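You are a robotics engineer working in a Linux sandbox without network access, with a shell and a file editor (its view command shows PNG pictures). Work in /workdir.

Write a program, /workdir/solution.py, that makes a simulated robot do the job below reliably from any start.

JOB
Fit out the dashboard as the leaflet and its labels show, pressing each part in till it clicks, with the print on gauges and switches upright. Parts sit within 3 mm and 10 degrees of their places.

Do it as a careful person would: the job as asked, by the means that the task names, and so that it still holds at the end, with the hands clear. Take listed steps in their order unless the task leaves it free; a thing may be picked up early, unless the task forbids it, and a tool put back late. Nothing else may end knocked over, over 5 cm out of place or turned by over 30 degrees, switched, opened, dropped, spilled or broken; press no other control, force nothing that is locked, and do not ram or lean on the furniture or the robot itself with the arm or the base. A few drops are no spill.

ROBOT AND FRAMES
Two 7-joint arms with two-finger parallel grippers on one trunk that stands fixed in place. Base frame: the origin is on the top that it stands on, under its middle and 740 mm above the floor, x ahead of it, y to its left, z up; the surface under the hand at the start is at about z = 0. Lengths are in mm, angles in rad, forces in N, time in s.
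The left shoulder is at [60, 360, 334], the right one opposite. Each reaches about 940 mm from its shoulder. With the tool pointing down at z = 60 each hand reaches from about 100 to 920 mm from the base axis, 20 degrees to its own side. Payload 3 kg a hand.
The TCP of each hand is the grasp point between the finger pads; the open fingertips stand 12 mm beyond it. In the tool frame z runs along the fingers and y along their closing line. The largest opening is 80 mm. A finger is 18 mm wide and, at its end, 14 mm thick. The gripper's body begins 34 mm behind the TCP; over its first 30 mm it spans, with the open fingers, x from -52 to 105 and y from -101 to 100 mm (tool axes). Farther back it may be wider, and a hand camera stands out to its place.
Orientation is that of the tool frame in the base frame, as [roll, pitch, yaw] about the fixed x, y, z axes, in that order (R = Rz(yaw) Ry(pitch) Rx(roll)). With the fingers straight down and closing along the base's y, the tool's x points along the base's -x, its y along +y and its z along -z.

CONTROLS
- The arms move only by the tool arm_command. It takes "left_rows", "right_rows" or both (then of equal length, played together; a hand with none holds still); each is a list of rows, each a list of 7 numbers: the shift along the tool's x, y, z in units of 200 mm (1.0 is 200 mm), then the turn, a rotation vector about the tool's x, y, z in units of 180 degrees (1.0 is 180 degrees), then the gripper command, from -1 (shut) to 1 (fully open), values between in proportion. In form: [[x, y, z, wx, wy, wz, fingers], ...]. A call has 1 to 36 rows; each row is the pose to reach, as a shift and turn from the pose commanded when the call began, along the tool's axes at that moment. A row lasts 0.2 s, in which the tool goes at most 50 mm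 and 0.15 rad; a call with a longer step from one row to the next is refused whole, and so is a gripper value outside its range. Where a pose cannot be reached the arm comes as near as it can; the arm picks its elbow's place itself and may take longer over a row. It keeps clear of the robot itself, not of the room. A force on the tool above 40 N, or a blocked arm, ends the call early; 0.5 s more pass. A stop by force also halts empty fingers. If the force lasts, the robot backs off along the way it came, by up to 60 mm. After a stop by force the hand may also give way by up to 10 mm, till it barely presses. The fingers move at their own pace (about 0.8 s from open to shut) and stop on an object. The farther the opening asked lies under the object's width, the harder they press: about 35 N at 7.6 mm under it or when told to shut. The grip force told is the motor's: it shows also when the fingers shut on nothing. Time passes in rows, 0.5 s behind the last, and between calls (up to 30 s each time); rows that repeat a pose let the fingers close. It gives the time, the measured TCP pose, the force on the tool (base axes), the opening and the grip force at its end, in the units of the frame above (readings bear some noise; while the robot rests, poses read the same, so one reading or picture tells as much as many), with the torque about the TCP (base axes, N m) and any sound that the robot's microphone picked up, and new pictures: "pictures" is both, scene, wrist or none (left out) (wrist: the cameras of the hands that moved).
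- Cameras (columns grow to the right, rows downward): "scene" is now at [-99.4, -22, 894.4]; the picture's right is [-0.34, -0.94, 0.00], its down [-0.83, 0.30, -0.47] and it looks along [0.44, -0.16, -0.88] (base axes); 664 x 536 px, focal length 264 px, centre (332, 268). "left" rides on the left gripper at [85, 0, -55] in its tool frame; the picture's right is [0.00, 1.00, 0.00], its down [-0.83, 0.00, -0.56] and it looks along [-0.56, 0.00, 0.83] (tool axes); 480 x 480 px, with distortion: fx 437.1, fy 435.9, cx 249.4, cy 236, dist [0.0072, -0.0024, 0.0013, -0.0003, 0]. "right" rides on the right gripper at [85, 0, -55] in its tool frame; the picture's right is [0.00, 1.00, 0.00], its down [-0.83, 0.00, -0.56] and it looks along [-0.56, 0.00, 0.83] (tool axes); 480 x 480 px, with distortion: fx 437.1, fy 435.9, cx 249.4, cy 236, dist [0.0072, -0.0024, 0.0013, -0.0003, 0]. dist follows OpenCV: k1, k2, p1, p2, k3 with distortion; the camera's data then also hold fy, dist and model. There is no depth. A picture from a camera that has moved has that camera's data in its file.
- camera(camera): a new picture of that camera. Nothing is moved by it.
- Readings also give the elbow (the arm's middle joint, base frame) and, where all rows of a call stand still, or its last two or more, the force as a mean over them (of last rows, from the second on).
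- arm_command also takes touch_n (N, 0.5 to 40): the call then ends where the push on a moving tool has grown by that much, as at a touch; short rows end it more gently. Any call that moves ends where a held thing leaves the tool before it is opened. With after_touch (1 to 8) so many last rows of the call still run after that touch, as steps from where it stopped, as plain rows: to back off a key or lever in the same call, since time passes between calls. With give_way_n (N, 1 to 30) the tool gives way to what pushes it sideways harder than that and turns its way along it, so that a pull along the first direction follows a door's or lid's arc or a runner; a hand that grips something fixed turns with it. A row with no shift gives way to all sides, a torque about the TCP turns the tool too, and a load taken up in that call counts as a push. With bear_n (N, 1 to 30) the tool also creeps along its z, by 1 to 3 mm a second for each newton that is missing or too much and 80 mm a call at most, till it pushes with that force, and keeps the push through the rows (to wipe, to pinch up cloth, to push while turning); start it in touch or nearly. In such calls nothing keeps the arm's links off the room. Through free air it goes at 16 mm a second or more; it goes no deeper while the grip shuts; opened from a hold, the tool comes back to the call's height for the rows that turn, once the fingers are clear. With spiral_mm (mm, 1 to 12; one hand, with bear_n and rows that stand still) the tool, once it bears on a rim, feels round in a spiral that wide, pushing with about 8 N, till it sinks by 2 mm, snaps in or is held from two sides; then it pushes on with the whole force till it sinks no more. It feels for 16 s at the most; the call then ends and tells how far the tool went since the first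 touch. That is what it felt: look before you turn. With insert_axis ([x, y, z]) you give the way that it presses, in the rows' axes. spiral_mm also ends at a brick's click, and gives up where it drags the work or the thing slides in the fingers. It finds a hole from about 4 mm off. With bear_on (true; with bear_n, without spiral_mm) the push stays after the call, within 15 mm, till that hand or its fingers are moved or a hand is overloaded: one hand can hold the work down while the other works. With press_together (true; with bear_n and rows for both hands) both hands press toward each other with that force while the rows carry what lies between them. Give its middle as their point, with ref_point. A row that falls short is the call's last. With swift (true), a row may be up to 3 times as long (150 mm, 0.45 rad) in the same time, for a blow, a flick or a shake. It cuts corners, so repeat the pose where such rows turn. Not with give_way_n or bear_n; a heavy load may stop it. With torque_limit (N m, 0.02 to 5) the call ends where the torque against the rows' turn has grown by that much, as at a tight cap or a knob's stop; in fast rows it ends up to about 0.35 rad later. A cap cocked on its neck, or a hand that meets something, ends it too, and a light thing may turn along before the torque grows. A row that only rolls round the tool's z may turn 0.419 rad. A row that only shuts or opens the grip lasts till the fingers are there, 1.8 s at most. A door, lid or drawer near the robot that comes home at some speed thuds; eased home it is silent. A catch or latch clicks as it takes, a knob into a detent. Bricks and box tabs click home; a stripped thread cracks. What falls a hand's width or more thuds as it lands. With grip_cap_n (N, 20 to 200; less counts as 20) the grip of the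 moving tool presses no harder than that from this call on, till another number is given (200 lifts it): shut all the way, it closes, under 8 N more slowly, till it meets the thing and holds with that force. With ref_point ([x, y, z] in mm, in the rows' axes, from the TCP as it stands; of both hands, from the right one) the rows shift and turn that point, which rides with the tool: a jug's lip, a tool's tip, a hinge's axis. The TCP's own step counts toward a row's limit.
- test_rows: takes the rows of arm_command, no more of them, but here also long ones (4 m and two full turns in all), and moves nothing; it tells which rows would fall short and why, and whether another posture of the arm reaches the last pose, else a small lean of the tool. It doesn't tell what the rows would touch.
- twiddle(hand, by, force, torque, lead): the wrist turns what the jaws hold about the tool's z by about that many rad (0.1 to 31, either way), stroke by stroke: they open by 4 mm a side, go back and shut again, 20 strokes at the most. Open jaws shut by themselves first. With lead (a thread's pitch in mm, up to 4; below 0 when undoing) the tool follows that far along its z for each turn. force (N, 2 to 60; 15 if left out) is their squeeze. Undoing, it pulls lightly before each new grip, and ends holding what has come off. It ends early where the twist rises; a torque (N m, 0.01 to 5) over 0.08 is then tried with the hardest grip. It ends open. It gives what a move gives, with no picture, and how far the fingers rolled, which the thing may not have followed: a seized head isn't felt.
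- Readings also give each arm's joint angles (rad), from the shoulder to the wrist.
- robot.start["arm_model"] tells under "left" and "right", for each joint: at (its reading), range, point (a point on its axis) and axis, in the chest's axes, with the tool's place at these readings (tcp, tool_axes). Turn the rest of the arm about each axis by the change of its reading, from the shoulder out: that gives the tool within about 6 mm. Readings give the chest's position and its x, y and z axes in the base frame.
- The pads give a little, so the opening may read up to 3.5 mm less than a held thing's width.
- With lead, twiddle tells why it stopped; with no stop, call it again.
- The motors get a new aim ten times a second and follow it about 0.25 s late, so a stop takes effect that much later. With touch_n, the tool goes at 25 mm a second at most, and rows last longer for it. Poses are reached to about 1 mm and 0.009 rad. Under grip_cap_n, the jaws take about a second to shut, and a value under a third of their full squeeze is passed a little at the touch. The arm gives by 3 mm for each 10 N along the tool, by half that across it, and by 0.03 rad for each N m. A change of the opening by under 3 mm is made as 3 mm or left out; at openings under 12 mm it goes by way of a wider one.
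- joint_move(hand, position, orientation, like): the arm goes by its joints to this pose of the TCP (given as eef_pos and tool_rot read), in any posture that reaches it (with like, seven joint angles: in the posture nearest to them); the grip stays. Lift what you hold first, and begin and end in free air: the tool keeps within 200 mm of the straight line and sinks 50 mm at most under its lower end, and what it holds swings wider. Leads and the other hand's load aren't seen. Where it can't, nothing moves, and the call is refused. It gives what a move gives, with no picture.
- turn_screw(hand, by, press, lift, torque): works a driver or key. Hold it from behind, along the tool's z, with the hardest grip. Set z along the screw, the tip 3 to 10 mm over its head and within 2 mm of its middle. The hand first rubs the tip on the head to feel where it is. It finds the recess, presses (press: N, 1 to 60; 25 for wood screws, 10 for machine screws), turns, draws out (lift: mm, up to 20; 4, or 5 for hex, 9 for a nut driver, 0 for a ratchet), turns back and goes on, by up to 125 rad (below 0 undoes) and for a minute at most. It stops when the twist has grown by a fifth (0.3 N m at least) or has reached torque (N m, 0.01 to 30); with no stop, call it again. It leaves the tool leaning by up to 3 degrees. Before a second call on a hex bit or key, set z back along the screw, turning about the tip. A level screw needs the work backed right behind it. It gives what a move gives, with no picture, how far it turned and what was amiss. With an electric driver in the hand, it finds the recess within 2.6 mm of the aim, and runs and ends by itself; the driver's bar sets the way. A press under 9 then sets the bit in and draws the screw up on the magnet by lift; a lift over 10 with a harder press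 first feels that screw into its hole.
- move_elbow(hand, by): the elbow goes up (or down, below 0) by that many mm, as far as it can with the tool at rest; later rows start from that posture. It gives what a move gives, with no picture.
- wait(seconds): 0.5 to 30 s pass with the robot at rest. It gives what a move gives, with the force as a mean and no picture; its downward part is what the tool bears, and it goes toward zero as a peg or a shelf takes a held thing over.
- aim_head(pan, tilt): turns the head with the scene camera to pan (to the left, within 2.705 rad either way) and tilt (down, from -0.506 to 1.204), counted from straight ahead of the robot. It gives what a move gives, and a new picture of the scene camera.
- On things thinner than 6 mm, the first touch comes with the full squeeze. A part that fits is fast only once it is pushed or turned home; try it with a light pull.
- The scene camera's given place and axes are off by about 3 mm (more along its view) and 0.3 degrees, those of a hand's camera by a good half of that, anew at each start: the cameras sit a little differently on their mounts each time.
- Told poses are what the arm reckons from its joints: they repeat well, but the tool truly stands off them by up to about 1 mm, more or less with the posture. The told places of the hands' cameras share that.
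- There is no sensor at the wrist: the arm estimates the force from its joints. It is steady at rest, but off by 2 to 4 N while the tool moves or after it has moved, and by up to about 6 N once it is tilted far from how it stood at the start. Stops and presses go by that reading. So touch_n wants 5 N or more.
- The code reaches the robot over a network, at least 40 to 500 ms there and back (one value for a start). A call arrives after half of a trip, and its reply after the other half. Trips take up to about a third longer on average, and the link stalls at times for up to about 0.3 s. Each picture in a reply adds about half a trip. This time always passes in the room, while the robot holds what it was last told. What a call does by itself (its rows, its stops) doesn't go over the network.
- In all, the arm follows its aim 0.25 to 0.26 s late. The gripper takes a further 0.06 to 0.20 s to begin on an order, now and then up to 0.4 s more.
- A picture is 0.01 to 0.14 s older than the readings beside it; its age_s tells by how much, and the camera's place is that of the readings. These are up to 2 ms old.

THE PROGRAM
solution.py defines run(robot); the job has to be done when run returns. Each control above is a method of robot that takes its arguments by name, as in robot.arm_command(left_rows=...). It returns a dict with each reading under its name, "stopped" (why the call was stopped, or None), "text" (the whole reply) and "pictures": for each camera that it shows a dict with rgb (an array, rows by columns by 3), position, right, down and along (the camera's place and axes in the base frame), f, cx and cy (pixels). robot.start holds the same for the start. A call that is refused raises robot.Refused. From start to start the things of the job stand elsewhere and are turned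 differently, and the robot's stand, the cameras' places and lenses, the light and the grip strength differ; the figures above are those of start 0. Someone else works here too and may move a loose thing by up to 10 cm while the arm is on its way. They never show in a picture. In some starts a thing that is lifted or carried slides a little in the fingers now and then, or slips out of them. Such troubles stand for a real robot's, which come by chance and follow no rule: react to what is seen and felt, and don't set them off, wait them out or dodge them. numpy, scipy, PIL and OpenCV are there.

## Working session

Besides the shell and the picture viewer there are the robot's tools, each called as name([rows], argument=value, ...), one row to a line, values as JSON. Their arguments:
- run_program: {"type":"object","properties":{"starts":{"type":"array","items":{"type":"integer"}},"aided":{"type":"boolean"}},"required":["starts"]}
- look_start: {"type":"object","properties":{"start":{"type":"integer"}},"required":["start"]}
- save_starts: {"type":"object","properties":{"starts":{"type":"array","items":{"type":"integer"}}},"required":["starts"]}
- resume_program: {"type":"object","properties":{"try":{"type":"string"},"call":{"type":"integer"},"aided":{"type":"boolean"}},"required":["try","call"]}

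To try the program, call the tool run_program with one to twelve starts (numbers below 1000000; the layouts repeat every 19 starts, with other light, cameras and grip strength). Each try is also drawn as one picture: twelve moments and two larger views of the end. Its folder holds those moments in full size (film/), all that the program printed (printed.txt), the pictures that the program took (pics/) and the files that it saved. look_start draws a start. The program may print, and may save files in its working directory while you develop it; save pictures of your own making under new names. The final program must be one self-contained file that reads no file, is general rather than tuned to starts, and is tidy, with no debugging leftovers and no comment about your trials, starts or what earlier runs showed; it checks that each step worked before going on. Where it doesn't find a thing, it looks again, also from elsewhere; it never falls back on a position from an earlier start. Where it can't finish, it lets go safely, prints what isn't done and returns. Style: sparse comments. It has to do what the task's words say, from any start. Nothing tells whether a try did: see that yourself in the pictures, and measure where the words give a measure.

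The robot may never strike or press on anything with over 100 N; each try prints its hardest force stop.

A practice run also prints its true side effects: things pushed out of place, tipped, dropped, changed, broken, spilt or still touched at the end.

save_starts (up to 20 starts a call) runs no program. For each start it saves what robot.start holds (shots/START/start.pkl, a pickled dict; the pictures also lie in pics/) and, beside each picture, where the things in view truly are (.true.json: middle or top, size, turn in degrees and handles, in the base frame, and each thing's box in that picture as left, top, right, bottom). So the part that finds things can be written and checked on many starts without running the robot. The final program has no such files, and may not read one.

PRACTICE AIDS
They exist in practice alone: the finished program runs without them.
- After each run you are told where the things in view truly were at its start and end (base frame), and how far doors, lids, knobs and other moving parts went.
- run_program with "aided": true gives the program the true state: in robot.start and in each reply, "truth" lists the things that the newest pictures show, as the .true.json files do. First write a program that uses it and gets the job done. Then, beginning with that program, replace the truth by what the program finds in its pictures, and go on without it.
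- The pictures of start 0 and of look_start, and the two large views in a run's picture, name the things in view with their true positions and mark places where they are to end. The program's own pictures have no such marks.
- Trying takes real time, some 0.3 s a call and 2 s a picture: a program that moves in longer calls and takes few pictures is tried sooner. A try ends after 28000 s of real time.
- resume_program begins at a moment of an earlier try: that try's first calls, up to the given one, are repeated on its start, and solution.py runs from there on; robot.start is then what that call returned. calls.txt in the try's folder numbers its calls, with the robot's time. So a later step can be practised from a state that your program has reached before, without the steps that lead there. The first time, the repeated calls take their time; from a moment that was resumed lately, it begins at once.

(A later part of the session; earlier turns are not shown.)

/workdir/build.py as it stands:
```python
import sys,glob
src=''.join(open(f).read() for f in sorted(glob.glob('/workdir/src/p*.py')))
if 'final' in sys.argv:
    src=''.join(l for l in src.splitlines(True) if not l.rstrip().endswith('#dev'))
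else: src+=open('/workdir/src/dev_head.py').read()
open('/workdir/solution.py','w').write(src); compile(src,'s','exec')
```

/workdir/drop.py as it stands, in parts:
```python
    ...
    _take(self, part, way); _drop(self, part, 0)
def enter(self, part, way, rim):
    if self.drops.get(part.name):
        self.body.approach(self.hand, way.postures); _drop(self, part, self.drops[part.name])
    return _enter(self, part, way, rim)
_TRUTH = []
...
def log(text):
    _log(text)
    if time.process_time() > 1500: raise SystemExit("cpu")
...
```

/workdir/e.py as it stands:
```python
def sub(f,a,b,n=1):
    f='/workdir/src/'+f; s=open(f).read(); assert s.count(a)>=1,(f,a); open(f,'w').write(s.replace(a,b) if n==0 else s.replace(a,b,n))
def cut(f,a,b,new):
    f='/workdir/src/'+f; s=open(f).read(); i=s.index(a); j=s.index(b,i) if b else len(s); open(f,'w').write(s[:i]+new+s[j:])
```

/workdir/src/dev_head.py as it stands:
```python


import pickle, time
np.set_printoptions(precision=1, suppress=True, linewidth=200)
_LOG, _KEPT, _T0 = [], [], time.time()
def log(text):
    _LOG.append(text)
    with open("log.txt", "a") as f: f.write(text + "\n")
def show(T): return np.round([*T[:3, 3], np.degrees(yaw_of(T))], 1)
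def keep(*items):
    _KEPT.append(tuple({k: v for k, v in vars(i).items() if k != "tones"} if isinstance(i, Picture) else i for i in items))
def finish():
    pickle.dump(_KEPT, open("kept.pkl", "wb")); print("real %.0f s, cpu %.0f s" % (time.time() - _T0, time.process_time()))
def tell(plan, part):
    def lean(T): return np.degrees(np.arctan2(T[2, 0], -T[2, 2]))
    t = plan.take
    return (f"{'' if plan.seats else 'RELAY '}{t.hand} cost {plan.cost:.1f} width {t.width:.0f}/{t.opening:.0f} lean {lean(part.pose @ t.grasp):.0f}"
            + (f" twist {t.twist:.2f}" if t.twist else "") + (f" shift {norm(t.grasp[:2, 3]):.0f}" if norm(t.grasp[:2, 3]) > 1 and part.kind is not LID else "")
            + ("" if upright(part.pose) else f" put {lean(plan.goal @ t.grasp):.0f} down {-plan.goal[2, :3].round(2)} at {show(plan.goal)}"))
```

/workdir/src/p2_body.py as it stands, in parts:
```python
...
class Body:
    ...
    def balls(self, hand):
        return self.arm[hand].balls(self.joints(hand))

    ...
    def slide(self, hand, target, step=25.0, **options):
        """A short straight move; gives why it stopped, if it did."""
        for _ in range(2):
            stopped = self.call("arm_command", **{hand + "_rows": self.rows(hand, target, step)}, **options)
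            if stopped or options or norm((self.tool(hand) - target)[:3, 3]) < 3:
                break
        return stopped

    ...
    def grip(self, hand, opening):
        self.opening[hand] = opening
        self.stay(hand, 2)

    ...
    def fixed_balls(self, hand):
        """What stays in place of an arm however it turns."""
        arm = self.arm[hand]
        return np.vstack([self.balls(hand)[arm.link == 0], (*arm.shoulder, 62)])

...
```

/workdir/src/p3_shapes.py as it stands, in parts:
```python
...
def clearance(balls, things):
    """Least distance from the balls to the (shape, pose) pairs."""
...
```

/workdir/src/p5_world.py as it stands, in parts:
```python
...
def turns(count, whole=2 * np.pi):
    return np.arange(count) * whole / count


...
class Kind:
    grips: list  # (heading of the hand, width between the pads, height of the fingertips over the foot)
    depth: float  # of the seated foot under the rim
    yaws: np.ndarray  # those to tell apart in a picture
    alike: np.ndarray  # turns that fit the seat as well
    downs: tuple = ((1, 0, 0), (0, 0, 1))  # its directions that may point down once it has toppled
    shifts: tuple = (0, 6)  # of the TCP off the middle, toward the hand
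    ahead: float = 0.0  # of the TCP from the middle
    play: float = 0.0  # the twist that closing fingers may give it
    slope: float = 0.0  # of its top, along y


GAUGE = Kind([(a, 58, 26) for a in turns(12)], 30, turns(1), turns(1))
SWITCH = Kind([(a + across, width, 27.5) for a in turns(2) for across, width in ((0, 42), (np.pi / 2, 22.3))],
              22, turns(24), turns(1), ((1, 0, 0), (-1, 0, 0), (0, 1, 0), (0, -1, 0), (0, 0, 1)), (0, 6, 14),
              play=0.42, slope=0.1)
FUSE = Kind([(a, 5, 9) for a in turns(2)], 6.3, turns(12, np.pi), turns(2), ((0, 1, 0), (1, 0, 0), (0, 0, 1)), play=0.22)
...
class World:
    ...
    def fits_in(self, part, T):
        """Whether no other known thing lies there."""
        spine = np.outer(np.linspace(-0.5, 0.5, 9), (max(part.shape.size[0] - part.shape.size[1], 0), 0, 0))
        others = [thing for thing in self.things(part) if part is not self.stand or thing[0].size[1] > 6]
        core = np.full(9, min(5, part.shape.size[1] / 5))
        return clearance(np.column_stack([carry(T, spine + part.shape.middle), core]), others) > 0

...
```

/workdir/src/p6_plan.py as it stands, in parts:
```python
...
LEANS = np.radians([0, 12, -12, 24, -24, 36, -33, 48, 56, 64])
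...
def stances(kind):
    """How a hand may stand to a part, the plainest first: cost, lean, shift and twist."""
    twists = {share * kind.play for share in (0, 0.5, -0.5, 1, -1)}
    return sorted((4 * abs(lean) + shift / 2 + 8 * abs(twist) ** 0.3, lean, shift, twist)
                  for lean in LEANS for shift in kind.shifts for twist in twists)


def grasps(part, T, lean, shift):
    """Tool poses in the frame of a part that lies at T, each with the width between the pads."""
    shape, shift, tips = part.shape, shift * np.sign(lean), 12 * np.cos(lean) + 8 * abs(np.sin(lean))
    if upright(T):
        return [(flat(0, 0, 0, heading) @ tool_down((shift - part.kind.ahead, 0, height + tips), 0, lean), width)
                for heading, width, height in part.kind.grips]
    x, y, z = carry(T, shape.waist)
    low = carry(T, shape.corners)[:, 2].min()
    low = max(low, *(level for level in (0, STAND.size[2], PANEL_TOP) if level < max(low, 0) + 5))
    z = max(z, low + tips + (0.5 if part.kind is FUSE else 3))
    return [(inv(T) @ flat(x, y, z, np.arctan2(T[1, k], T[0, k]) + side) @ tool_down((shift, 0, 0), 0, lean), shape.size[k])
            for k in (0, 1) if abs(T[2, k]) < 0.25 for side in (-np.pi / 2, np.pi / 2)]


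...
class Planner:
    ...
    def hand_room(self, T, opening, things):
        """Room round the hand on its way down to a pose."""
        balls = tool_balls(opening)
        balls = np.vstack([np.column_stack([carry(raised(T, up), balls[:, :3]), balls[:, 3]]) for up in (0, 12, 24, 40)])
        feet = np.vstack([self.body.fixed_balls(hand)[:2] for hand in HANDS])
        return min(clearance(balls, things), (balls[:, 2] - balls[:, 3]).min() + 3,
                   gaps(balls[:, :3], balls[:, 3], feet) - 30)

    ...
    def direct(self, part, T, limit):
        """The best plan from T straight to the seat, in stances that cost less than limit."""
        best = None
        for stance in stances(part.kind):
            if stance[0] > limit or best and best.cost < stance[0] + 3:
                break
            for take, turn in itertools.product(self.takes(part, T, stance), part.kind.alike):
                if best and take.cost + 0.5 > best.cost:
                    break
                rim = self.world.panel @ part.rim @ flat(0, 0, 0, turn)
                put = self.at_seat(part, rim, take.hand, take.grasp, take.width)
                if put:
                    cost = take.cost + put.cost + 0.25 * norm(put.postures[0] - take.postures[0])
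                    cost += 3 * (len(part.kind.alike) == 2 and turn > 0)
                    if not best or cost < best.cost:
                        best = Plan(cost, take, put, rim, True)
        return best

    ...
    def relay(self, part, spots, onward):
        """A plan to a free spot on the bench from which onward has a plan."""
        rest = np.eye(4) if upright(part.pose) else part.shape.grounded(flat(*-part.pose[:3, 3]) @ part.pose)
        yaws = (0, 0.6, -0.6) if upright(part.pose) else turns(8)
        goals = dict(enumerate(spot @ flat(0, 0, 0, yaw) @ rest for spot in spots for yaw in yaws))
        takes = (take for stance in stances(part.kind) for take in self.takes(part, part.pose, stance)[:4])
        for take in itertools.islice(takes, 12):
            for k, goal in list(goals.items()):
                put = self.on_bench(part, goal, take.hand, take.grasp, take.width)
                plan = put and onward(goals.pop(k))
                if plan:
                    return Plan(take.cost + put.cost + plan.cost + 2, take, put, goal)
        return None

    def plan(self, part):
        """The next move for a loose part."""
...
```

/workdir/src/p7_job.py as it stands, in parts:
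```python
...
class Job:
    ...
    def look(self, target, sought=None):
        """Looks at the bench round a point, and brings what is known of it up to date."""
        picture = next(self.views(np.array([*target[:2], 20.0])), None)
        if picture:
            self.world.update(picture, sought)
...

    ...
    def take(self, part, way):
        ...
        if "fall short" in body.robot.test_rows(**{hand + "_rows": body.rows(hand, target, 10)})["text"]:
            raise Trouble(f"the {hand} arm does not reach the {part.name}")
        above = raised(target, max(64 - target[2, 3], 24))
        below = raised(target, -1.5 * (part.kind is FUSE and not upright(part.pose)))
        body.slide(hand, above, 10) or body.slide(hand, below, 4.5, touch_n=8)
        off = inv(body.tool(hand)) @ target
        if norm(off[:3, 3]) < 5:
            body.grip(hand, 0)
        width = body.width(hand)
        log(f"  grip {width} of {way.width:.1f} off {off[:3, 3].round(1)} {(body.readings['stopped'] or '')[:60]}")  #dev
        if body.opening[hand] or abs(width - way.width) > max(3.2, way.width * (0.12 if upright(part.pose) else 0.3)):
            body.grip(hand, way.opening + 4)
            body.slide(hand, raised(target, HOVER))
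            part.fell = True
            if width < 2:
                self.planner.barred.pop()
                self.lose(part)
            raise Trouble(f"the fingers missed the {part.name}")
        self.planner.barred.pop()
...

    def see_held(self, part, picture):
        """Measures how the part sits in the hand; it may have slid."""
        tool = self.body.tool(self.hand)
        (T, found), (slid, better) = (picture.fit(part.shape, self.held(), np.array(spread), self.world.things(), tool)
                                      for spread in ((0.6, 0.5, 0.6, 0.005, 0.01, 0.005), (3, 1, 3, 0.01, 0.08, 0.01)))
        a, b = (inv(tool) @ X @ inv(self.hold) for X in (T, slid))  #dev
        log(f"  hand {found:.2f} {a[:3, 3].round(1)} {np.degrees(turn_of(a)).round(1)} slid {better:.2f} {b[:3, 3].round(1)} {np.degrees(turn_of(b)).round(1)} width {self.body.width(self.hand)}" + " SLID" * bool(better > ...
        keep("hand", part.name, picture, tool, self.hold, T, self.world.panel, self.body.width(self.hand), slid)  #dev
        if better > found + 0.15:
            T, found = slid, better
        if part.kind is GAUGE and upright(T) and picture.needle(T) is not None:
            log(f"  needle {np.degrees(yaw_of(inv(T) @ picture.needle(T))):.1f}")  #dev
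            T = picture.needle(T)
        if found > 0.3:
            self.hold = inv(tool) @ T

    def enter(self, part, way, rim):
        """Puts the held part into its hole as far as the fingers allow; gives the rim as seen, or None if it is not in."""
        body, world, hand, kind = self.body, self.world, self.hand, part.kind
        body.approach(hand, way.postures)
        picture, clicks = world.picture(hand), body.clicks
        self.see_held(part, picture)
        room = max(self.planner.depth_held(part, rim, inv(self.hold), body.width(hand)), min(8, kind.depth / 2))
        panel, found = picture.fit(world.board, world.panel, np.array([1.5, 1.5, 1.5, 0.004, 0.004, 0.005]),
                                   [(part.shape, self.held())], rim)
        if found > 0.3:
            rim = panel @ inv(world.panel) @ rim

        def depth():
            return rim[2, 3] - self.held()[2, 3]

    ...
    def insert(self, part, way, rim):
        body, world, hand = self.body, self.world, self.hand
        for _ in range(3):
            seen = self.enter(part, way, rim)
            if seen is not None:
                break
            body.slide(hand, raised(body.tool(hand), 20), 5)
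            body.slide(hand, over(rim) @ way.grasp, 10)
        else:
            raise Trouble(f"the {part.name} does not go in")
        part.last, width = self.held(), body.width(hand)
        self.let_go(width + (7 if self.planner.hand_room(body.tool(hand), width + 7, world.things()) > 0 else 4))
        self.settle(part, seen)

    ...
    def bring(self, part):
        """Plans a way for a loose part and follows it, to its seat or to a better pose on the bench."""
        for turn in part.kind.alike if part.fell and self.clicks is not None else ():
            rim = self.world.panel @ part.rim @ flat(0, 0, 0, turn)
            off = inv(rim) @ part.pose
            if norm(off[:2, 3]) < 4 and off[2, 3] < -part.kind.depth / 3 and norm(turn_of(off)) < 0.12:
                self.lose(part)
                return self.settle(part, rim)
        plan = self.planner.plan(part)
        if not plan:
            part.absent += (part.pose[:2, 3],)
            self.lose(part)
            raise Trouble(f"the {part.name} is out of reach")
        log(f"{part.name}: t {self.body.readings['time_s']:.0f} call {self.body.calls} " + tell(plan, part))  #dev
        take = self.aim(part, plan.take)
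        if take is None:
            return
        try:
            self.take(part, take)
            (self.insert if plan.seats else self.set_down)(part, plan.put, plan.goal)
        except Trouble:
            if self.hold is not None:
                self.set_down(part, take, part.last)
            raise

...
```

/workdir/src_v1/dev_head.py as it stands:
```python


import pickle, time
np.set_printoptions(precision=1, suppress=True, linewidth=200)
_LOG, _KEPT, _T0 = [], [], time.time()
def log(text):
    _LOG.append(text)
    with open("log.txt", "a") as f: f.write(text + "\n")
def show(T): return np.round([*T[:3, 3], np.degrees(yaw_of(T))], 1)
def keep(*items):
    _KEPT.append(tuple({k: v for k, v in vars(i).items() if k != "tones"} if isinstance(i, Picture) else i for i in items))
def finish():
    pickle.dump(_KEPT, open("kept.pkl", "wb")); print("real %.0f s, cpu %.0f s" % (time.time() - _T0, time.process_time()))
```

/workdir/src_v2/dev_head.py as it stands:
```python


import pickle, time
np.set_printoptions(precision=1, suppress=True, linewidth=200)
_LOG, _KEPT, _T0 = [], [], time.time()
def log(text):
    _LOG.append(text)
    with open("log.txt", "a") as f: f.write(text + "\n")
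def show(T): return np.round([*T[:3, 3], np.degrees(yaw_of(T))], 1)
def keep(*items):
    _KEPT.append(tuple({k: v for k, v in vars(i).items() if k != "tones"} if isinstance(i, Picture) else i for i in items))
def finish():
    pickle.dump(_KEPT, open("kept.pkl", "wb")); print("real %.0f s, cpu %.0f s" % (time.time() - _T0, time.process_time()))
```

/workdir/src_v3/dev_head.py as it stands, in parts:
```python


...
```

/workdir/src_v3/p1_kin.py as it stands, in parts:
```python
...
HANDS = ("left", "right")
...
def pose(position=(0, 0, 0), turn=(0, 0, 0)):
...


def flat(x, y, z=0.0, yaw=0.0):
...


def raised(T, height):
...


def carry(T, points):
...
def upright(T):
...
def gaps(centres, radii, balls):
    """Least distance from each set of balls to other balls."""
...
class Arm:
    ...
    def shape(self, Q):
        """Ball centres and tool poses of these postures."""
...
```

```bash
cd /workdir; cp -r src src_v4; python - <<'E'
from e import *
# planner
sub('p5_world.py','Kind([(a + across, width, 27.5)','Kind([(a + across, width, 28)')
sub('p5_world.py','play=0.42, slope=0.1','play=0.75, slope=0.1')
sub('p5_world.py',"play: float = 0.0  # the twist that closing fingers may give it","play: float = 0.0  # how far askew the fingers may close on it")
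sub('p6_plan.py','for lean in LEANS for shift in kind.shifts for twist in twists)','for lean in LEANS for shift in kind.shifts for twist in twists if shift < 10 or not twist)')
sub('p6_plan.py','for heading, width, height in part.kind.grips]','for heading, width, height in part.kind.grips if abs(shift) < 10 or width < 30]')
sub('p6_plan.py','''        feet = np.vstack([self.body.fixed_balls(hand)[:2] for hand in HANDS])
        return min(clearance(balls, things), (balls[:, 2] - balls[:, 3]).min() + 3,
                   gaps(balls[:, :3], balls[:, 3], feet) - 30)''','''        feet = np.vstack([self.body.fixed_balls(hand)[:2] for hand in HANDS])
        return min(clearance(balls, things), (balls[:, 2] - balls[:, 3]).min() + 3,
                   gaps(balls[:, :3], balls[:, 3] + np.where(balls[:, 3] < 12, 15, 30), feet))''')
sub('p6_plan.py','''            for take, turn in itertools.product(self.takes(part, T, stance), part.kind.alike):
''','''            takes = self.takes(part, T, stance) if abs(stance[3]) < 0.25 else []
            for take, turn in itertools.product(takes, part.kind.alike):
''')
cut('p6_plan.py','        yaws = (0, 0.6, -0.6) if','            for k, goal in','''        groups = [(0, 0.6, -0.6), (1.4, -1.4, 2.3, -2.3, np.pi)] if upright(part.pose) else [turns(8)]
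        goals = dict(enumerate(spot @ flat(0, 0, 0, yaw) @ rest for yaws in groups for spot in spots for yaw in yaws))
        takes = []
        for stance in stances(part.kind):
            if len(takes) == 12 and takes[-1].cost < stance[0] + 3:
                break
            takes = sorted(takes + self.takes(part, part.pose, stance)[:4], key=lambda way: way.cost)[:12]
        for take in takes:
''')
# world
sub('p5_world.py','''        core = np.full(9, min(5, part.shape.size[1] / 5))
        return clearance(np.column_stack([carry(T, spine + part.shape.middle), core]), others) > 0''','''        core = np.column_stack([carry(T, spine + part.shape.middle), np.full(9, min(5, part.shape.size[1] / 5))])
        feet = np.vstack([self.body.fixed_balls(hand) for hand in HANDS])
        return clearance(core, others) > 0 and gaps(core[:, :3], core[:, 3], feet) > 5''')
# job
sub('p7_job.py','''        plan = self.planner.plan(part)
        if not plan:
''','''        plan = self.planner.plan(part)
        if not part.sure and not (plan and plan.seats) and self.look(part.pose[:3, 3], part):
            return
        if not plan:
''')
sub('p7_job.py','''        width = body.width(hand)
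        log(f"  grip''','''        if body.opening[hand] == 0 and upright(part.pose) and not way.twist and body.width(hand) > way.width + 1:
            log(f"  regrip {body.width(hand)}")  #dev
            body.grip(hand, way.opening)
            body.slide(hand, raised(target, 1.2))  # off the flange
            body.grip(hand, 0)
        width = body.width(hand)
        allowed = max(3.2, way.width * (0.12 if upright(part.pose) else 0.3), 26 * (abs(way.twist) > 0.25))
        log(f"  grip''')
sub('p7_job.py','if body.opening[hand] or abs(width - way.width) > max(3.2, way.width * (0.12 if upright(part.pose) else 0.3)):','if body.opening[hand] or width < 2 or abs(width - way.width) > allowed:')
sub('p7_job.py','''    def see_held(self, part, picture):
        """Measures how the part sits in the hand; it may have slid."""''','''    def see_held(self, part, picture, doubt=0.15):
        """Measures how the part sits in the hand; it has slid if that suits the picture better by doubt."""''')
sub('p7_job.py','(3, 1, 3, 0.01, 0.08, 0.01)','(1.5, 1, 3.5, 0.01, 0.08, 0.01)')
sub('p7_job.py','" SLID" * bool(better > found + 0.15)','" SLID" * bool(better > found + doubt)')
sub('p7_job.py','        if better > found + 0.15:\n','        if better > found + doubt:\n')
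sub('p7_job.py','def enter(self, part, way, rim):','def enter(self, part, way, rim, doubt):')
sub('p7_job.py','        self.see_held(part, picture)\n','        self.see_held(part, picture, doubt)\n')
sub('p7_job.py','''        body, world, hand = self.body, self.world, self.hand
        for _ in range(3):
            seen = self.enter(part, way, rim)
''','''        body, world, hand, gripped = self.body, self.world, self.hand, self.hold
        for doubt in (0.15, 0.35, 0.0):
            self.hold = gripped
            seen = self.enter(part, way, rim, doubt)
''')
E
sed -i 's/def enter(self, part, way, rim):/def enter(self, part, way, rim, doubt):/; s/return _enter(self, part, way, rim)/return _enter(self, part, way, rim, doubt)/' drop.py
time python t10.py 9 0 12 5 2>&1 | cut -c1-250
```

```text
9  r-24:6 l0:3 r0:4 l0:2 l0:2 l0:2 l0:2 r0:2 r56s6:15(4s) r24:5 r12:4 r12:3 r0:3 r0:2 r0:2 r0:2 r0:1 r0:3 r0:2
0  r0:4 l0:3 r0:4 l0:2 l0:1 l0:2 l0:2 r0:3 r36:7 r24:5 r12:5 r12:3 r0:3 r0:2 r0:2 r0:2 r0:2 r0:5 r0:2
12  l0:4 l0:3 l12:4 l0:1 l0:2 l0:2 l0:2 l0:2 l0:3 r36t0.2s6:16 r24:6 r0:2 r0:3 r0:4 r-24:4 r0:2 r0:2 l12:5(5s) l0:2
5  r0:4 l0:3 r0:4 l0:1 l0:1 l0:2 l0:2 r0:3 r12:4 r36:5 r24:4 r-12:4 r0:3 r0:2 r0:2 r0:2 r0:2 r0:3 r0:2
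real	1m15.185s
user	1m20.646s
sys	0m0.589s
```

```bash
cd /workdir; python build.py
```

```text
(no output)
```

run_program(starts=[85,104,88,68,70,71,72,73,74,75,77,78])

```text
start 85: the program ran to its end; ended at 1053 s after 779 calls; force stops 1, the hardest at 40 N; side effects: none; picture: runs/032_start85/film.png
truly, at the start (base frame, mm): fuel gauge middle [115.0, 10.0, 20.0], turned -37.0 degrees; volt gauge middle [349.0, -86.0, 20.0], turned -45.0 degrees; trim gauge middle [304.0, 61.0, 20.0], turned -21.0 degrees; rocker switch middle [279.0, -133.0, 18.0], turned -81.0 degrees; rocker switch middle [196.0, -204.0, 18.0], turned -79.0 degrees; rocker switch middle [218.0, -88.0, 18.0], turned -45.0 degrees; rocker switch middle [165.0, -127.0, 18.0], turned -45.0 degrees; rocker switch middle [255.0, -10.0, 18.0], turned -32.0 degrees; rocker switch middle [102.0, -247.0, 18.0], turned -68.0 degrees; fuse cover middle [684.0, -578.0, 13.0], turned -74.0 degrees; power outlet middle [617.0, -428.0, 22.0], turned -62.0 degrees; outlet cap middle [763.0, -465.0, 9.0], turned -22.0 degrees; stop button middle [761.0, -374.0, 22.0], turned -44.0 degrees; panel leaflet middle [619.0, -68.0, 133.0], turned -28.0 degrees; fuse stand middle [532.0, -632.0, 8.0], turned -24.0 degrees
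truly, at the end (base frame, mm): fuel gauge middle [425.0, -183.0, 36.0], turned -43.0 degrees; volt gauge middle [477.0, -235.0, 36.0], turned -45.0 degrees; trim gauge middle [528.0, -286.0, 36.0], turned -46.0 degrees; rocker switch middle [359.0, -221.0, 42.0], turned -45.0 degrees; rocker switch middle [386.0, -249.0, 42.0], turned -45.0 degrees; rocker switch middle [414.0, -276.0, 42.0], turned -45.0 degrees; rocker switch middle [441.0, -304.0, 42.0], turned -45.0 degrees; rocker switch middle [469.0, -332.0, 42.0], turned -45.0 degrees; rocker switch middle [102.0, -247.0, 18.0], turned -68.0 degrees; fuse cover middle [378.0, -340.0, 59.0], turned -45.0 degrees; power outlet middle [578.0, -334.0, 33.0], turned -62.0 degrees; outlet cap middle [578.0, -334.0, 57.0], turned -22.0 degrees; stop button middle [529.0, -392.0, 42.0], turned -43.0 degrees; panel leaflet middle [619.0, -68.0, 133.0], turned -28.0 degrees; fuse stand middle [532.0, -632.0, 8.0], turned -24.0 degrees
real 927 s, cpu 90 s
Not done: PUMP switch

start 104: the simulator could not run this start; take another

start 88: the program ran to its end; ended at 1710 s after 609 calls; force stops 1, the hardest at 40 N; side effects: none; picture: runs/032_start88/film.png
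truly, at the start (base frame, mm): fuel gauge middle [818.0, 421.0, 20.0], turned -124.0 degrees; volt gauge middle [612.0, 226.0, 20.0], turned -115.0 degrees; trim gauge middle [638.0, 346.0, 20.0], turned -165.0 degrees; rocker switch middle [564.0, 391.0, 18.0], turned -142.0 degrees; rocker switch middle [374.0, 474.0, 18.0], turned -130.0 degrees; rocker switch middle [495.0, 462.0, 18.0], turned -139.0 degrees; rocker switch middle [428.0, 548.0, 18.0], turned -126.0 degrees; rocker switch middle [575.0, 518.0, 18.0], turned -150.0 degrees; rocker switch middle [683.0, 534.0, 18.0], turned -134.0 degrees; fuse cover middle [192.0, 28.0, 13.0], turned -133.0 degrees; power outlet middle [327.0, 19.0, 22.0], turned -168.0 degrees; outlet cap middle [254.0, -44.0, 9.0], turned -117.0 degrees; stop button middle [268.0, -120.0, 22.0], turned -167.0 degrees; panel leaflet middle [557.0, -62.0, 133.0], turned -138.0 degrees
truly, at the end (base frame, mm): trim gauge middle [421.0, 179.0, 36.0], turned -134.0 degrees; rocker switch middle [441.0, 489.0, 22.0], turned -45.0 degrees; rocker switch middle [431.0, 293.0, 42.0], turned -135.0 degrees; rocker switch middle [403.0, 266.0, 42.0], turned -135.0 degrees; rocker switch middle [375.0, 238.0, 42.0], turned -135.0 degrees; rocker switch middle [348.0, 211.0, 42.0], turned -134.0 degrees; fuse cover middle [367.0, 329.0, 59.0], turned -135.0 degrees; power outlet middle [373.0, 129.0, 33.0], turned -171.0 degrees; outlet cap middle [373.0, 129.0, 57.0], turned -117.0 degrees; stop button middle [315.0, 178.0, 42.0], turned -167.0 degrees; panel leaflet middle [557.0, -62.0, 133.0], turned -138.0 degrees; fuse stand middle [123.0, 151.0, 8.0], turned -114.0 degrees
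real 1805 s, cpu 615 s
Not done: NAV switch

start 68: the program ran to its end; ended at 669 s after 395 calls; force stops 0; side effects: none; picture: runs/032_start68/film.png
truly, at the start (base frame, mm): fuel gauge middle [349.0, 67.0, 20.0], turned -81.0 degrees; volt gauge middle [426.0, -34.0, 20.0], turned -19.0 degrees; trim gauge middle [344.0, -78.0, 20.0], turned -55.0 degrees; rocker switch middle [267.0, -137.0, 18.0], turned -41.0 degrees; blade fuse middle [457.0, -564.0, 19.0], turned -7.0 degrees; rocker switch middle [229.0, -324.0, 18.0], turned -75.0 degrees; blade fuse middle [564.0, -577.0, 19.0], turned -7.0 degrees; rocker switch middle [230.0, -193.0, 18.0], turned -29.0 degrees; blade fuse middle [386.0, -555.0, 19.0], turned -7.0 degrees; rocker switch middle [210.0, -119.0, 18.0], turned -57.0 degrees; blade fuse middle [529.0, -573.0, 19.0], turned -7.0 degrees; rocker switch middle [227.0, 34.0, 18.0], turned -79.0 degrees; blade fuse middle [421.0, -560.0, 19.0], turned -7.0 degrees; rocker switch middle [90.0, -145.0, 18.0], turned -58.0 degrees; blade fuse middle [493.0, -568.0, 19.0], turned -7.0 degrees; fuse cover middle [678.0, -572.0, 13.0], turned -54.0 degrees
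truly, at the end (base frame, mm): fuel gauge middle [425.0, -183.0, 36.0], turned -42.0 degrees; volt gauge middle [477.0, -235.0, 36.0], turned -43.0 degrees; trim gauge middle [528.0, -286.0, 36.0], turned -41.0 degrees; rocker switch middle [359.0, -221.0, 42.0], turned -45.0 degrees; rocker switch middle [386.0, -249.0, 42.0], turned -45.0 degrees; rocker switch middle [414.0, -276.0, 42.0], turned -45.0 degrees; rocker switch middle [441.0, -304.0, 42.0], turned -45.0 degrees; rocker switch middle [469.0, -332.0, 42.0], turned -45.0 degrees; rocker switch middle [496.0, -359.0, 42.0], turned -45.0 degrees; fuse cover middle [378.0, -340.0, 59.0], turned -45.0 degrees; power outlet middle [578.0, -334.0, 33.0], turned -36.0 degrees; outlet cap middle [578.0, -334.0, 57.0], turned -9.0 degrees; stop button middle [529.0, -392.0, 42.0], turned -21.0 degrees; panel leaflet middle [677.0, -27.0, 133.0], turned -46.0 degrees; fuse stand middle [475.0, -566.0, 8.0], turned -7.0 degrees
real 625 s, cpu 51 s
Not done: nothing

start 70: the program ran to its end; ended at 856 s after 523 calls; force stops 1, the hardest at 40 N; side effects: none; picture: runs/032_start70/film.png
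truly, at the start (base frame, mm): fuel gauge middle [146.0, 43.0, 20.0], turned -30.0 degrees; volt gauge middle [360.0, -63.0, 20.0], turned -71.0 degrees; trim gauge middle [325.0, 44.0, 20.0], turned -67.0 degrees; rocker switch middle [294.0, -123.0, 18.0], turned -31.0 degrees; rocker switch middle [179.0, -213.0, 18.0], turned -65.0 degrees; rocker switch middle [253.0, -181.0, 18.0], turned -70.0 degrees; rocker switch middle [126.0, -256.0, 18.0], turned -59.0 degrees; rocker switch middle [222.0, -5.0, 18.0], turned -10.0 degrees; rocker switch middle [152.0, -123.0, 18.0], turned -25.0 degrees; fuse cover middle [676.0, -511.0, 13.0], turned -40.0 degrees; power outlet middle [721.0, -339.0, 22.0], turned -31.0 degrees; outlet cap middle [763.0, -510.0, 9.0], turned -58.0 degrees; stop button middle [812.0, -481.0, 22.0], turned -62.0 degrees; panel leaflet middle [691.0, -91.0, 133.0], turned -40.0 degrees; fuse stand middle [485.0, -600.0, 8.0], turned -18.0 degrees
truly, at the end (base frame, mm): fuel gauge middle [425.0, -183.0, 36.0], turned -46.0 degrees; volt gauge middle [477.0, -235.0, 36.0], turned -44.0 degrees; trim gauge middle [528.0, -286.0, 36.0], turned -44.0 degrees; rocker switch middle [359.0, -221.0, 42.0], turned -45.0 degrees; rocker switch middle [386.0, -249.0, 42.0], turned -45.0 degrees; rocker switch middle [414.0, -276.0, 42.0], turned -45.0 degrees; rocker switch middle [441.0, -304.0, 42.0], turned -45.0 degrees; rocker switch middle [469.0, -332.0, 42.0], turned -45.0 degrees; rocker switch middle [496.0, -359.0, 42.0], turned -45.0 degrees; fuse cover middle [378.0, -340.0, 59.0], turned -45.0 degrees; power outlet middle [578.0, -334.0, 33.0], turned -31.0 degrees; outlet cap middle [578.0, -334.0, 57.0], turned -58.0 degrees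; stop button middle [529.0, -392.0, 42.0], turned -69.0 degrees; panel leaflet middle [691.0, -91.0, 133.0], turned -40.0 degrees; fuse stand middle [485.0, -600.0, 8.0], turned -18.0 degrees
real 676 s, cpu 52 s
Not done: nothing

start 71: the program ran to its end; ended at 777 s after 403 calls; force stops 1, the hardest at 40 N; side effects: none; picture: runs/032_start71/film.png
truly, at the start (base frame, mm): fuel gauge middle [203.0, 88.0, 20.0], turned -14.0 degrees; volt gauge middle [434.0, -16.0, 20.0], turned -37.0 degrees; trim gauge middle [368.0, 51.0, 20.0], turned -16.0 degrees; rocker switch middle [341.0, -107.0, 18.0], turned -43.0 degrees; blade fuse middle [633.0, -589.0, 19.0], turned -34.0 degrees; rocker switch middle [239.0, -201.0, 18.0], turned -74.0 degrees; rocker switch middle [260.0, -45.0, 18.0], turned -65.0 degrees; blade fuse middle [573.0, -548.0, 19.0], turned -34.0 degrees; rocker switch middle [199.0, -281.0, 18.0], turned -15.0 degrees; rocker switch middle [215.0, -125.0, 18.0], turned -31.0 degrees; blade fuse middle [603.0, -568.0, 19.0], turned -34.0 degrees; rocker switch middle [74.0, -179.0, 18.0], turned -7.0 degrees; blade fuse middle [663.0, -609.0, 19.0], turned -34.0 degrees; fuse cover middle [689.0, -505.0, 13.0], turned -45.0 degrees; power outlet middle [677.0, -347.0, 22.0], turned -26.0 degrees; outlet cap middle [715.0, -435.0, 9.0], turned -7.0 degrees
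truly, at the end (base frame, mm): fuel gauge middle [425.0, -183.0, 36.0], turned -46.0 degrees; volt gauge middle [477.0, -235.0, 36.0], turned -45.0 degrees; trim gauge middle [528.0, -286.0, 36.0], turned -45.0 degrees; rocker switch middle [359.0, -221.0, 42.0], turned -45.0 degrees; blade fuse middle [309.0, -270.0, 58.0], turned -45.0 degrees; rocker switch middle [386.0, -249.0, 42.0], turned -45.0 degrees; blade fuse middle [337.0, -299.0, 58.0], turned -45.0 degrees; rocker switch middle [414.0, -276.0, 42.0], turned -45.0 degrees; rocker switch middle [441.0, -304.0, 42.0], turned -45.0 degrees; blade fuse middle [392.0, -354.0, 58.0], turned -45.0 degrees; rocker switch middle [469.0, -332.0, 42.0], turned -45.0 degrees; blade fuse middle [420.0, -381.0, 58.0], turned -46.0 degrees; rocker switch middle [496.0, -359.0, 42.0], turned -45.0 degrees; blade fuse middle [448.0, -409.0, 59.0], turned -45.0 degrees; fuse cover middle [378.0, -340.0, 59.0], turned -45.0 degrees; power outlet middle [578.0, -334.0, 33.0], turned -25.0 degrees
real 644 s, cpu 61 s
Not done: nothing

start 72: the program ran to its end; ended at 657 s after 414 calls; force stops 0; side effects: none; picture: runs/032_start72/film.png
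truly, at the start (base frame, mm): fuel gauge middle [158.0, 44.0, 20.0], turned -55.0 degrees; volt gauge middle [339.0, -52.0, 20.0], turned -56.0 degrees; trim gauge middle [305.0, 63.0, 20.0], turned -48.0 degrees; rocker switch middle [302.0, -161.0, 18.0], turned -43.0 degrees; blade fuse middle [575.0, -575.0, 19.0], turned -72.0 degrees; rocker switch middle [193.0, -291.0, 18.0], turned -22.0 degrees; blade fuse middle [609.0, -678.0, 19.0], turned -72.0 degrees; rocker switch middle [247.0, -79.0, 18.0], turned -33.0 degrees; blade fuse middle [552.0, -507.0, 19.0], turned -72.0 degrees; rocker switch middle [197.0, -204.0, 18.0], turned -65.0 degrees; blade fuse middle [597.0, -644.0, 19.0], turned -72.0 degrees; rocker switch middle [228.0, -10.0, 18.0], turned -81.0 degrees; blade fuse middle [564.0, -541.0, 19.0], turned -72.0 degrees; rocker switch middle [111.0, -223.0, 18.0], turned -56.0 degrees; blade fuse middle [586.0, -609.0, 19.0], turned -72.0 degrees; fuse cover middle [661.0, -498.0, 13.0], turned -51.0 degrees
truly, at the end (base frame, mm): fuel gauge middle [425.0, -183.0, 36.0], turned -42.0 degrees; volt gauge middle [477.0, -235.0, 36.0], turned -44.0 degrees; trim gauge middle [528.0, -286.0, 36.0], turned -44.0 degrees; rocker switch middle [359.0, -221.0, 42.0], turned -45.0 degrees; rocker switch middle [386.0, -249.0, 42.0], turned -45.0 degrees; rocker switch middle [414.0, -276.0, 42.0], turned -45.0 degrees; rocker switch middle [441.0, -304.0, 42.0], turned -45.0 degrees; rocker switch middle [469.0, -332.0, 42.0], turned -45.0 degrees; rocker switch middle [496.0, -359.0, 42.0], turned -45.0 degrees; fuse cover middle [378.0, -340.0, 59.0], turned -45.0 degrees; power outlet middle [578.0, -334.0, 33.0], turned -29.0 degrees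; outlet cap middle [578.0, -334.0, 57.0], turned -61.0 degrees; stop button middle [529.0, -392.0, 42.0], turned -14.0 degrees; panel leaflet middle [635.0, -75.0, 133.0], turned -55.0 degrees; fuse stand middle [581.0, -592.0, 8.0], turned -72.0 degrees; bedding compound tin middle [233.0, 431.0, 60.0], turned -33.0 degrees
real 645 s, cpu 52 s
Not done: nothing

start 73: the program ran to its end; ended at 667 s after 417 calls; force stops 0; side effects: none; picture: runs/032_start73/film.png
truly, at the start (base frame, mm): fuel gauge middle [120.0, 24.0, 20.0], turned -81.0 degrees; volt gauge middle [327.0, -69.0, 20.0], turned -35.0 degrees; trim gauge middle [283.0, 16.0, 20.0], turned -46.0 degrees; rocker switch middle [280.0, -135.0, 18.0], turned -63.0 degrees; blade fuse middle [630.0, -546.0, 19.0], turned -45.0 degrees; rocker switch middle [224.0, -284.0, 18.0], turned -73.0 degrees; blade fuse middle [706.0, -623.0, 19.0], turned -45.0 degrees; rocker switch middle [227.0, -199.0, 18.0], turned -45.0 degrees; blade fuse middle [580.0, -495.0, 19.0], turned -45.0 degrees; rocker switch middle [102.0, -221.0, 18.0], turned -81.0 degrees; blade fuse middle [681.0, -597.0, 19.0], turned -45.0 degrees; rocker switch middle [183.0, -113.0, 18.0], turned -51.0 degrees; blade fuse middle [605.0, -520.0, 19.0], turned -45.0 degrees; rocker switch middle [69.0, -147.0, 18.0], turned -13.0 degrees; blade fuse middle [656.0, -572.0, 19.0], turned -45.0 degrees; fuse cover middle [702.0, -522.0, 13.0], turned -39.0 degrees
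truly, at the end (base frame, mm): fuel gauge middle [425.0, -183.0, 36.0], turned -45.0 degrees; volt gauge middle [477.0, -235.0, 36.0], turned -46.0 degrees; trim gauge middle [528.0, -286.0, 36.0], turned -46.0 degrees; rocker switch middle [359.0, -221.0, 42.0], turned -45.0 degrees; blade fuse middle [309.0, -270.0, 58.0], turned -45.0 degrees; rocker switch middle [386.0, -249.0, 42.0], turned -45.0 degrees; blade fuse middle [336.0, -298.0, 58.0], turned -45.0 degrees; rocker switch middle [414.0, -276.0, 42.0], turned -45.0 degrees; rocker switch middle [441.0, -304.0, 42.0], turned -45.0 degrees; blade fuse middle [391.0, -353.0, 58.0], turned -45.0 degrees; rocker switch middle [469.0, -332.0, 42.0], turned -45.0 degrees; rocker switch middle [496.0, -359.0, 42.0], turned -45.0 degrees; blade fuse middle [448.0, -409.0, 58.0], turned -45.0 degrees; fuse cover middle [378.0, -340.0, 59.0], turned -45.0 degrees; power outlet middle [578.0, -334.0, 33.0], turned -55.0 degrees; outlet cap middle [578.0, -334.0, 57.0], turned -23.0 degrees
real 668 s, cpu 51 s
Not done: nothing

start 74: the program ran to its end; ended at 702 s after 389 calls; force stops 0; side effects: none; picture: runs/032_start74/film.png
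truly, at the start (base frame, mm): fuel gauge middle [109.0, -19.0, 20.0], turned -63.0 degrees; volt gauge middle [382.0, -55.0, 20.0], turned -44.0 degrees; trim gauge middle [360.0, 44.0, 20.0], turned -75.0 degrees; rocker switch middle [342.0, -120.0, 18.0], turned -28.0 degrees; blade fuse middle [452.0, -589.0, 19.0], turned -39.0 degrees; rocker switch middle [222.0, -216.0, 18.0], turned -71.0 degrees; blade fuse middle [536.0, -657.0, 19.0], turned -39.0 degrees; rocker switch middle [295.0, -169.0, 18.0], turned -76.0 degrees; blade fuse middle [396.0, -544.0, 19.0], turned -39.0 degrees; rocker switch middle [196.0, -164.0, 18.0], turned -34.0 degrees; blade fuse middle [508.0, -634.0, 19.0], turned -39.0 degrees; rocker switch middle [228.0, 7.0, 18.0], turned -14.0 degrees; blade fuse middle [424.0, -567.0, 19.0], turned -39.0 degrees; rocker switch middle [59.0, -163.0, 18.0], turned -25.0 degrees; blade fuse middle [480.0, -612.0, 19.0], turned -39.0 degrees; fuse cover middle [622.0, -582.0, 13.0], turned -72.0 degrees
truly, at the end (base frame, mm): fuel gauge middle [425.0, -183.0, 36.0], turned -42.0 degrees; volt gauge middle [477.0, -235.0, 36.0], turned -44.0 degrees; trim gauge middle [528.0, -286.0, 36.0], turned -45.0 degrees; rocker switch middle [359.0, -221.0, 42.0], turned -45.0 degrees; rocker switch middle [386.0, -249.0, 42.0], turned -45.0 degrees; rocker switch middle [414.0, -276.0, 42.0], turned -45.0 degrees; rocker switch middle [441.0, -304.0, 42.0], turned -45.0 degrees; rocker switch middle [469.0, -332.0, 42.0], turned -44.0 degrees; rocker switch middle [496.0, -359.0, 42.0], turned -45.0 degrees; fuse cover middle [378.0, -340.0, 59.0], turned -45.0 degrees; power outlet middle [578.0, -334.0, 33.0], turned -11.0 degrees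; outlet cap middle [578.0, -334.0, 57.0], turned -20.0 degrees; stop button middle [529.0, -392.0, 42.0], turned -21.0 degrees; panel leaflet middle [680.0, -77.0, 133.0], turned -46.0 degrees; fuse stand middle [466.0, -601.0, 8.0], turned -39.0 degrees
real 634 s, cpu 48 s
Not done: nothing

start 75: the program ran to its end; ended at 773 s after 411 calls; force stops 1, the hardest at 40 N; side effects: none; picture: runs/032_start75/film.png
truly, at the start (base frame, mm): fuel gauge middle [184.0, 60.0, 20.0], turned -28.0 degrees; volt gauge middle [357.0, -59.0, 20.0], turned -63.0 degrees; trim gauge middle [302.0, 62.0, 20.0], turned -40.0 degrees; rocker switch middle [294.0, -163.0, 18.0], turned -44.0 degrees; blade fuse middle [613.0, -586.0, 19.0], turned -74.0 degrees; rocker switch middle [201.0, -321.0, 18.0], turned -38.0 degrees; blade fuse middle [642.0, -690.0, 19.0], turned -74.0 degrees; rocker switch middle [200.0, -231.0, 18.0], turned -34.0 degrees; blade fuse middle [594.0, -517.0, 19.0], turned -74.0 degrees; rocker switch middle [151.0, -143.0, 18.0], turned -42.0 degrees; blade fuse middle [632.0, -655.0, 19.0], turned -74.0 degrees; rocker switch middle [267.0, -12.0, 18.0], turned -65.0 degrees; blade fuse middle [603.0, -551.0, 19.0], turned -74.0 degrees; rocker switch middle [229.0, -140.0, 18.0], turned -65.0 degrees; blade fuse middle [623.0, -621.0, 19.0], turned -74.0 degrees; fuse cover middle [671.0, -492.0, 13.0], turned -49.0 degrees
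truly, at the end (base frame, mm): fuel gauge middle [425.0, -183.0, 36.0], turned -45.0 degrees; volt gauge middle [477.0, -235.0, 36.0], turned -44.0 degrees; trim gauge middle [528.0, -286.0, 36.0], turned -45.0 degrees; rocker switch middle [359.0, -221.0, 42.0], turned -45.0 degrees; rocker switch middle [386.0, -249.0, 42.0], turned -45.0 degrees; blade fuse middle [336.0, -298.0, 58.0], turned -45.0 degrees; rocker switch middle [414.0, -276.0, 42.0], turned -45.0 degrees; rocker switch middle [441.0, -304.0, 42.0], turned -45.0 degrees; blade fuse middle [392.0, -354.0, 58.0], turned -46.0 degrees; rocker switch middle [469.0, -332.0, 42.0], turned -45.0 degrees; rocker switch middle [496.0, -359.0, 42.0], turned -45.0 degrees; blade fuse middle [447.0, -409.0, 58.0], turned -45.0 degrees; fuse cover middle [378.0, -340.0, 59.0], turned -45.0 degrees; power outlet middle [578.0, -334.0, 33.0], turned -45.0 degrees; outlet cap middle [578.0, -334.0, 57.0], turned -20.0 degrees; stop button middle [529.0, -392.0, 42.0], turned -57.0 degrees
real 635 s, cpu 58 s
Not done: nothing

start 77: the program ran to its end; ended at 653 s after 408 calls; force stops 0; side effects: none; picture: runs/032_start77/film.png
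truly, at the start (base frame, mm): fuel gauge middle [359.0, 51.0, 20.0], turned -35.0 degrees; volt gauge middle [444.0, -34.0, 20.0], turned -56.0 degrees; trim gauge middle [250.0, 33.0, 20.0], turned -52.0 degrees; rocker switch middle [274.0, -117.0, 18.0], turned -43.0 degrees; blade fuse middle [538.0, -588.0, 19.0], turned -21.0 degrees; rocker switch middle [226.0, -229.0, 18.0], turned -80.0 degrees; blade fuse middle [639.0, -626.0, 19.0], turned -21.0 degrees; rocker switch middle [309.0, -52.0, 18.0], turned -59.0 degrees; blade fuse middle [470.0, -563.0, 19.0], turned -21.0 degrees; rocker switch middle [208.0, -150.0, 18.0], turned -68.0 degrees; blade fuse middle [605.0, -613.0, 19.0], turned -21.0 degrees; rocker switch middle [135.0, -39.0, 18.0], turned -40.0 degrees; blade fuse middle [504.0, -575.0, 19.0], turned -21.0 degrees; rocker switch middle [73.0, -165.0, 18.0], turned -54.0 degrees; blade fuse middle [571.0, -601.0, 19.0], turned -21.0 degrees; fuse cover middle [711.0, -556.0, 13.0], turned -61.0 degrees
truly, at the end (base frame, mm): fuel gauge middle [425.0, -183.0, 36.0], turned -45.0 degrees; volt gauge middle [477.0, -235.0, 36.0], turned -45.0 degrees; trim gauge middle [528.0, -286.0, 36.0], turned -45.0 degrees; rocker switch middle [359.0, -221.0, 42.0], turned -45.0 degrees; rocker switch middle [386.0, -249.0, 42.0], turned -45.0 degrees; rocker switch middle [414.0, -276.0, 42.0], turned -45.0 degrees; rocker switch middle [441.0, -304.0, 42.0], turned -45.0 degrees; rocker switch middle [469.0, -332.0, 42.0], turned -46.0 degrees; rocker switch middle [496.0, -359.0, 42.0], turned -45.0 degrees; fuse cover middle [378.0, -340.0, 59.0], turned -45.0 degrees; power outlet middle [578.0, -334.0, 33.0], turned -21.0 degrees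; outlet cap middle [578.0, -334.0, 57.0], turned -24.0 degrees; stop button middle [529.0, -392.0, 42.0], turned -39.0 degrees; panel leaflet middle [745.0, -169.0, 133.0], turned -58.0 degrees; fuse stand middle [554.0, -594.0, 8.0], turned -21.0 degrees
real 603 s, cpu 42 s
Not done: nothing

start 78: the program ran to its end; ended at 732 s after 409 calls; force stops 0; side effects: none; picture: runs/032_start78/film.png
truly, at the start (base frame, mm): fuel gauge middle [127.0, -1.0, 20.0], turned -11.0 degrees; volt gauge middle [329.0, -74.0, 20.0], turned -46.0 degrees; trim gauge middle [290.0, 54.0, 20.0], turned -53.0 degrees; rocker switch middle [303.0, -148.0, 18.0], turned -33.0 degrees; blade fuse middle [592.0, -630.0, 19.0], turned -38.0 degrees; rocker switch middle [205.0, -353.0, 18.0], turned -6.0 degrees; blade fuse middle [677.0, -697.0, 19.0], turned -38.0 degrees; rocker switch middle [222.0, -80.0, 18.0], turned -42.0 degrees; blade fuse middle [536.0, -586.0, 19.0], turned -38.0 degrees; rocker switch middle [156.0, -239.0, 18.0], turned -52.0 degrees; blade fuse middle [649.0, -675.0, 19.0], turned -38.0 degrees; rocker switch middle [230.0, 11.0, 18.0], turned -53.0 degrees; blade fuse middle [564.0, -608.0, 19.0], turned -38.0 degrees; rocker switch middle [165.0, -160.0, 18.0], turned -41.0 degrees; blade fuse middle [621.0, -653.0, 19.0], turned -38.0 degrees; fuse cover middle [704.0, -549.0, 13.0], turned -48.0 degrees
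truly, at the end (base frame, mm): fuel gauge middle [425.0, -183.0, 36.0], turned -43.0 degrees; volt gauge middle [477.0, -235.0, 36.0], turned -46.0 degrees; trim gauge middle [528.0, -286.0, 36.0], turned -46.0 degrees; rocker switch middle [359.0, -221.0, 42.0], turned -45.0 degrees; rocker switch middle [386.0, -249.0, 42.0], turned -45.0 degrees; rocker switch middle [414.0, -276.0, 42.0], turned -45.0 degrees; rocker switch middle [441.0, -304.0, 42.0], turned -45.0 degrees; rocker switch middle [469.0, -332.0, 42.0], turned -45.0 degrees; rocker switch middle [496.0, -359.0, 42.0], turned -45.0 degrees; fuse cover middle [378.0, -340.0, 59.0], turned -45.0 degrees; power outlet middle [578.0, -334.0, 33.0], turned -63.0 degrees; outlet cap middle [578.0, -334.0, 57.0], turned -46.0 degrees; stop button middle [529.0, -392.0, 42.0], turned -82.0 degrees; panel leaflet middle [602.0, -78.0, 133.0], turned -34.0 degrees; fuse stand middle [606.0, -642.0, 8.0], turned -39.0 degrees
real 697 s, cpu 53 s
Not done: nothing
```

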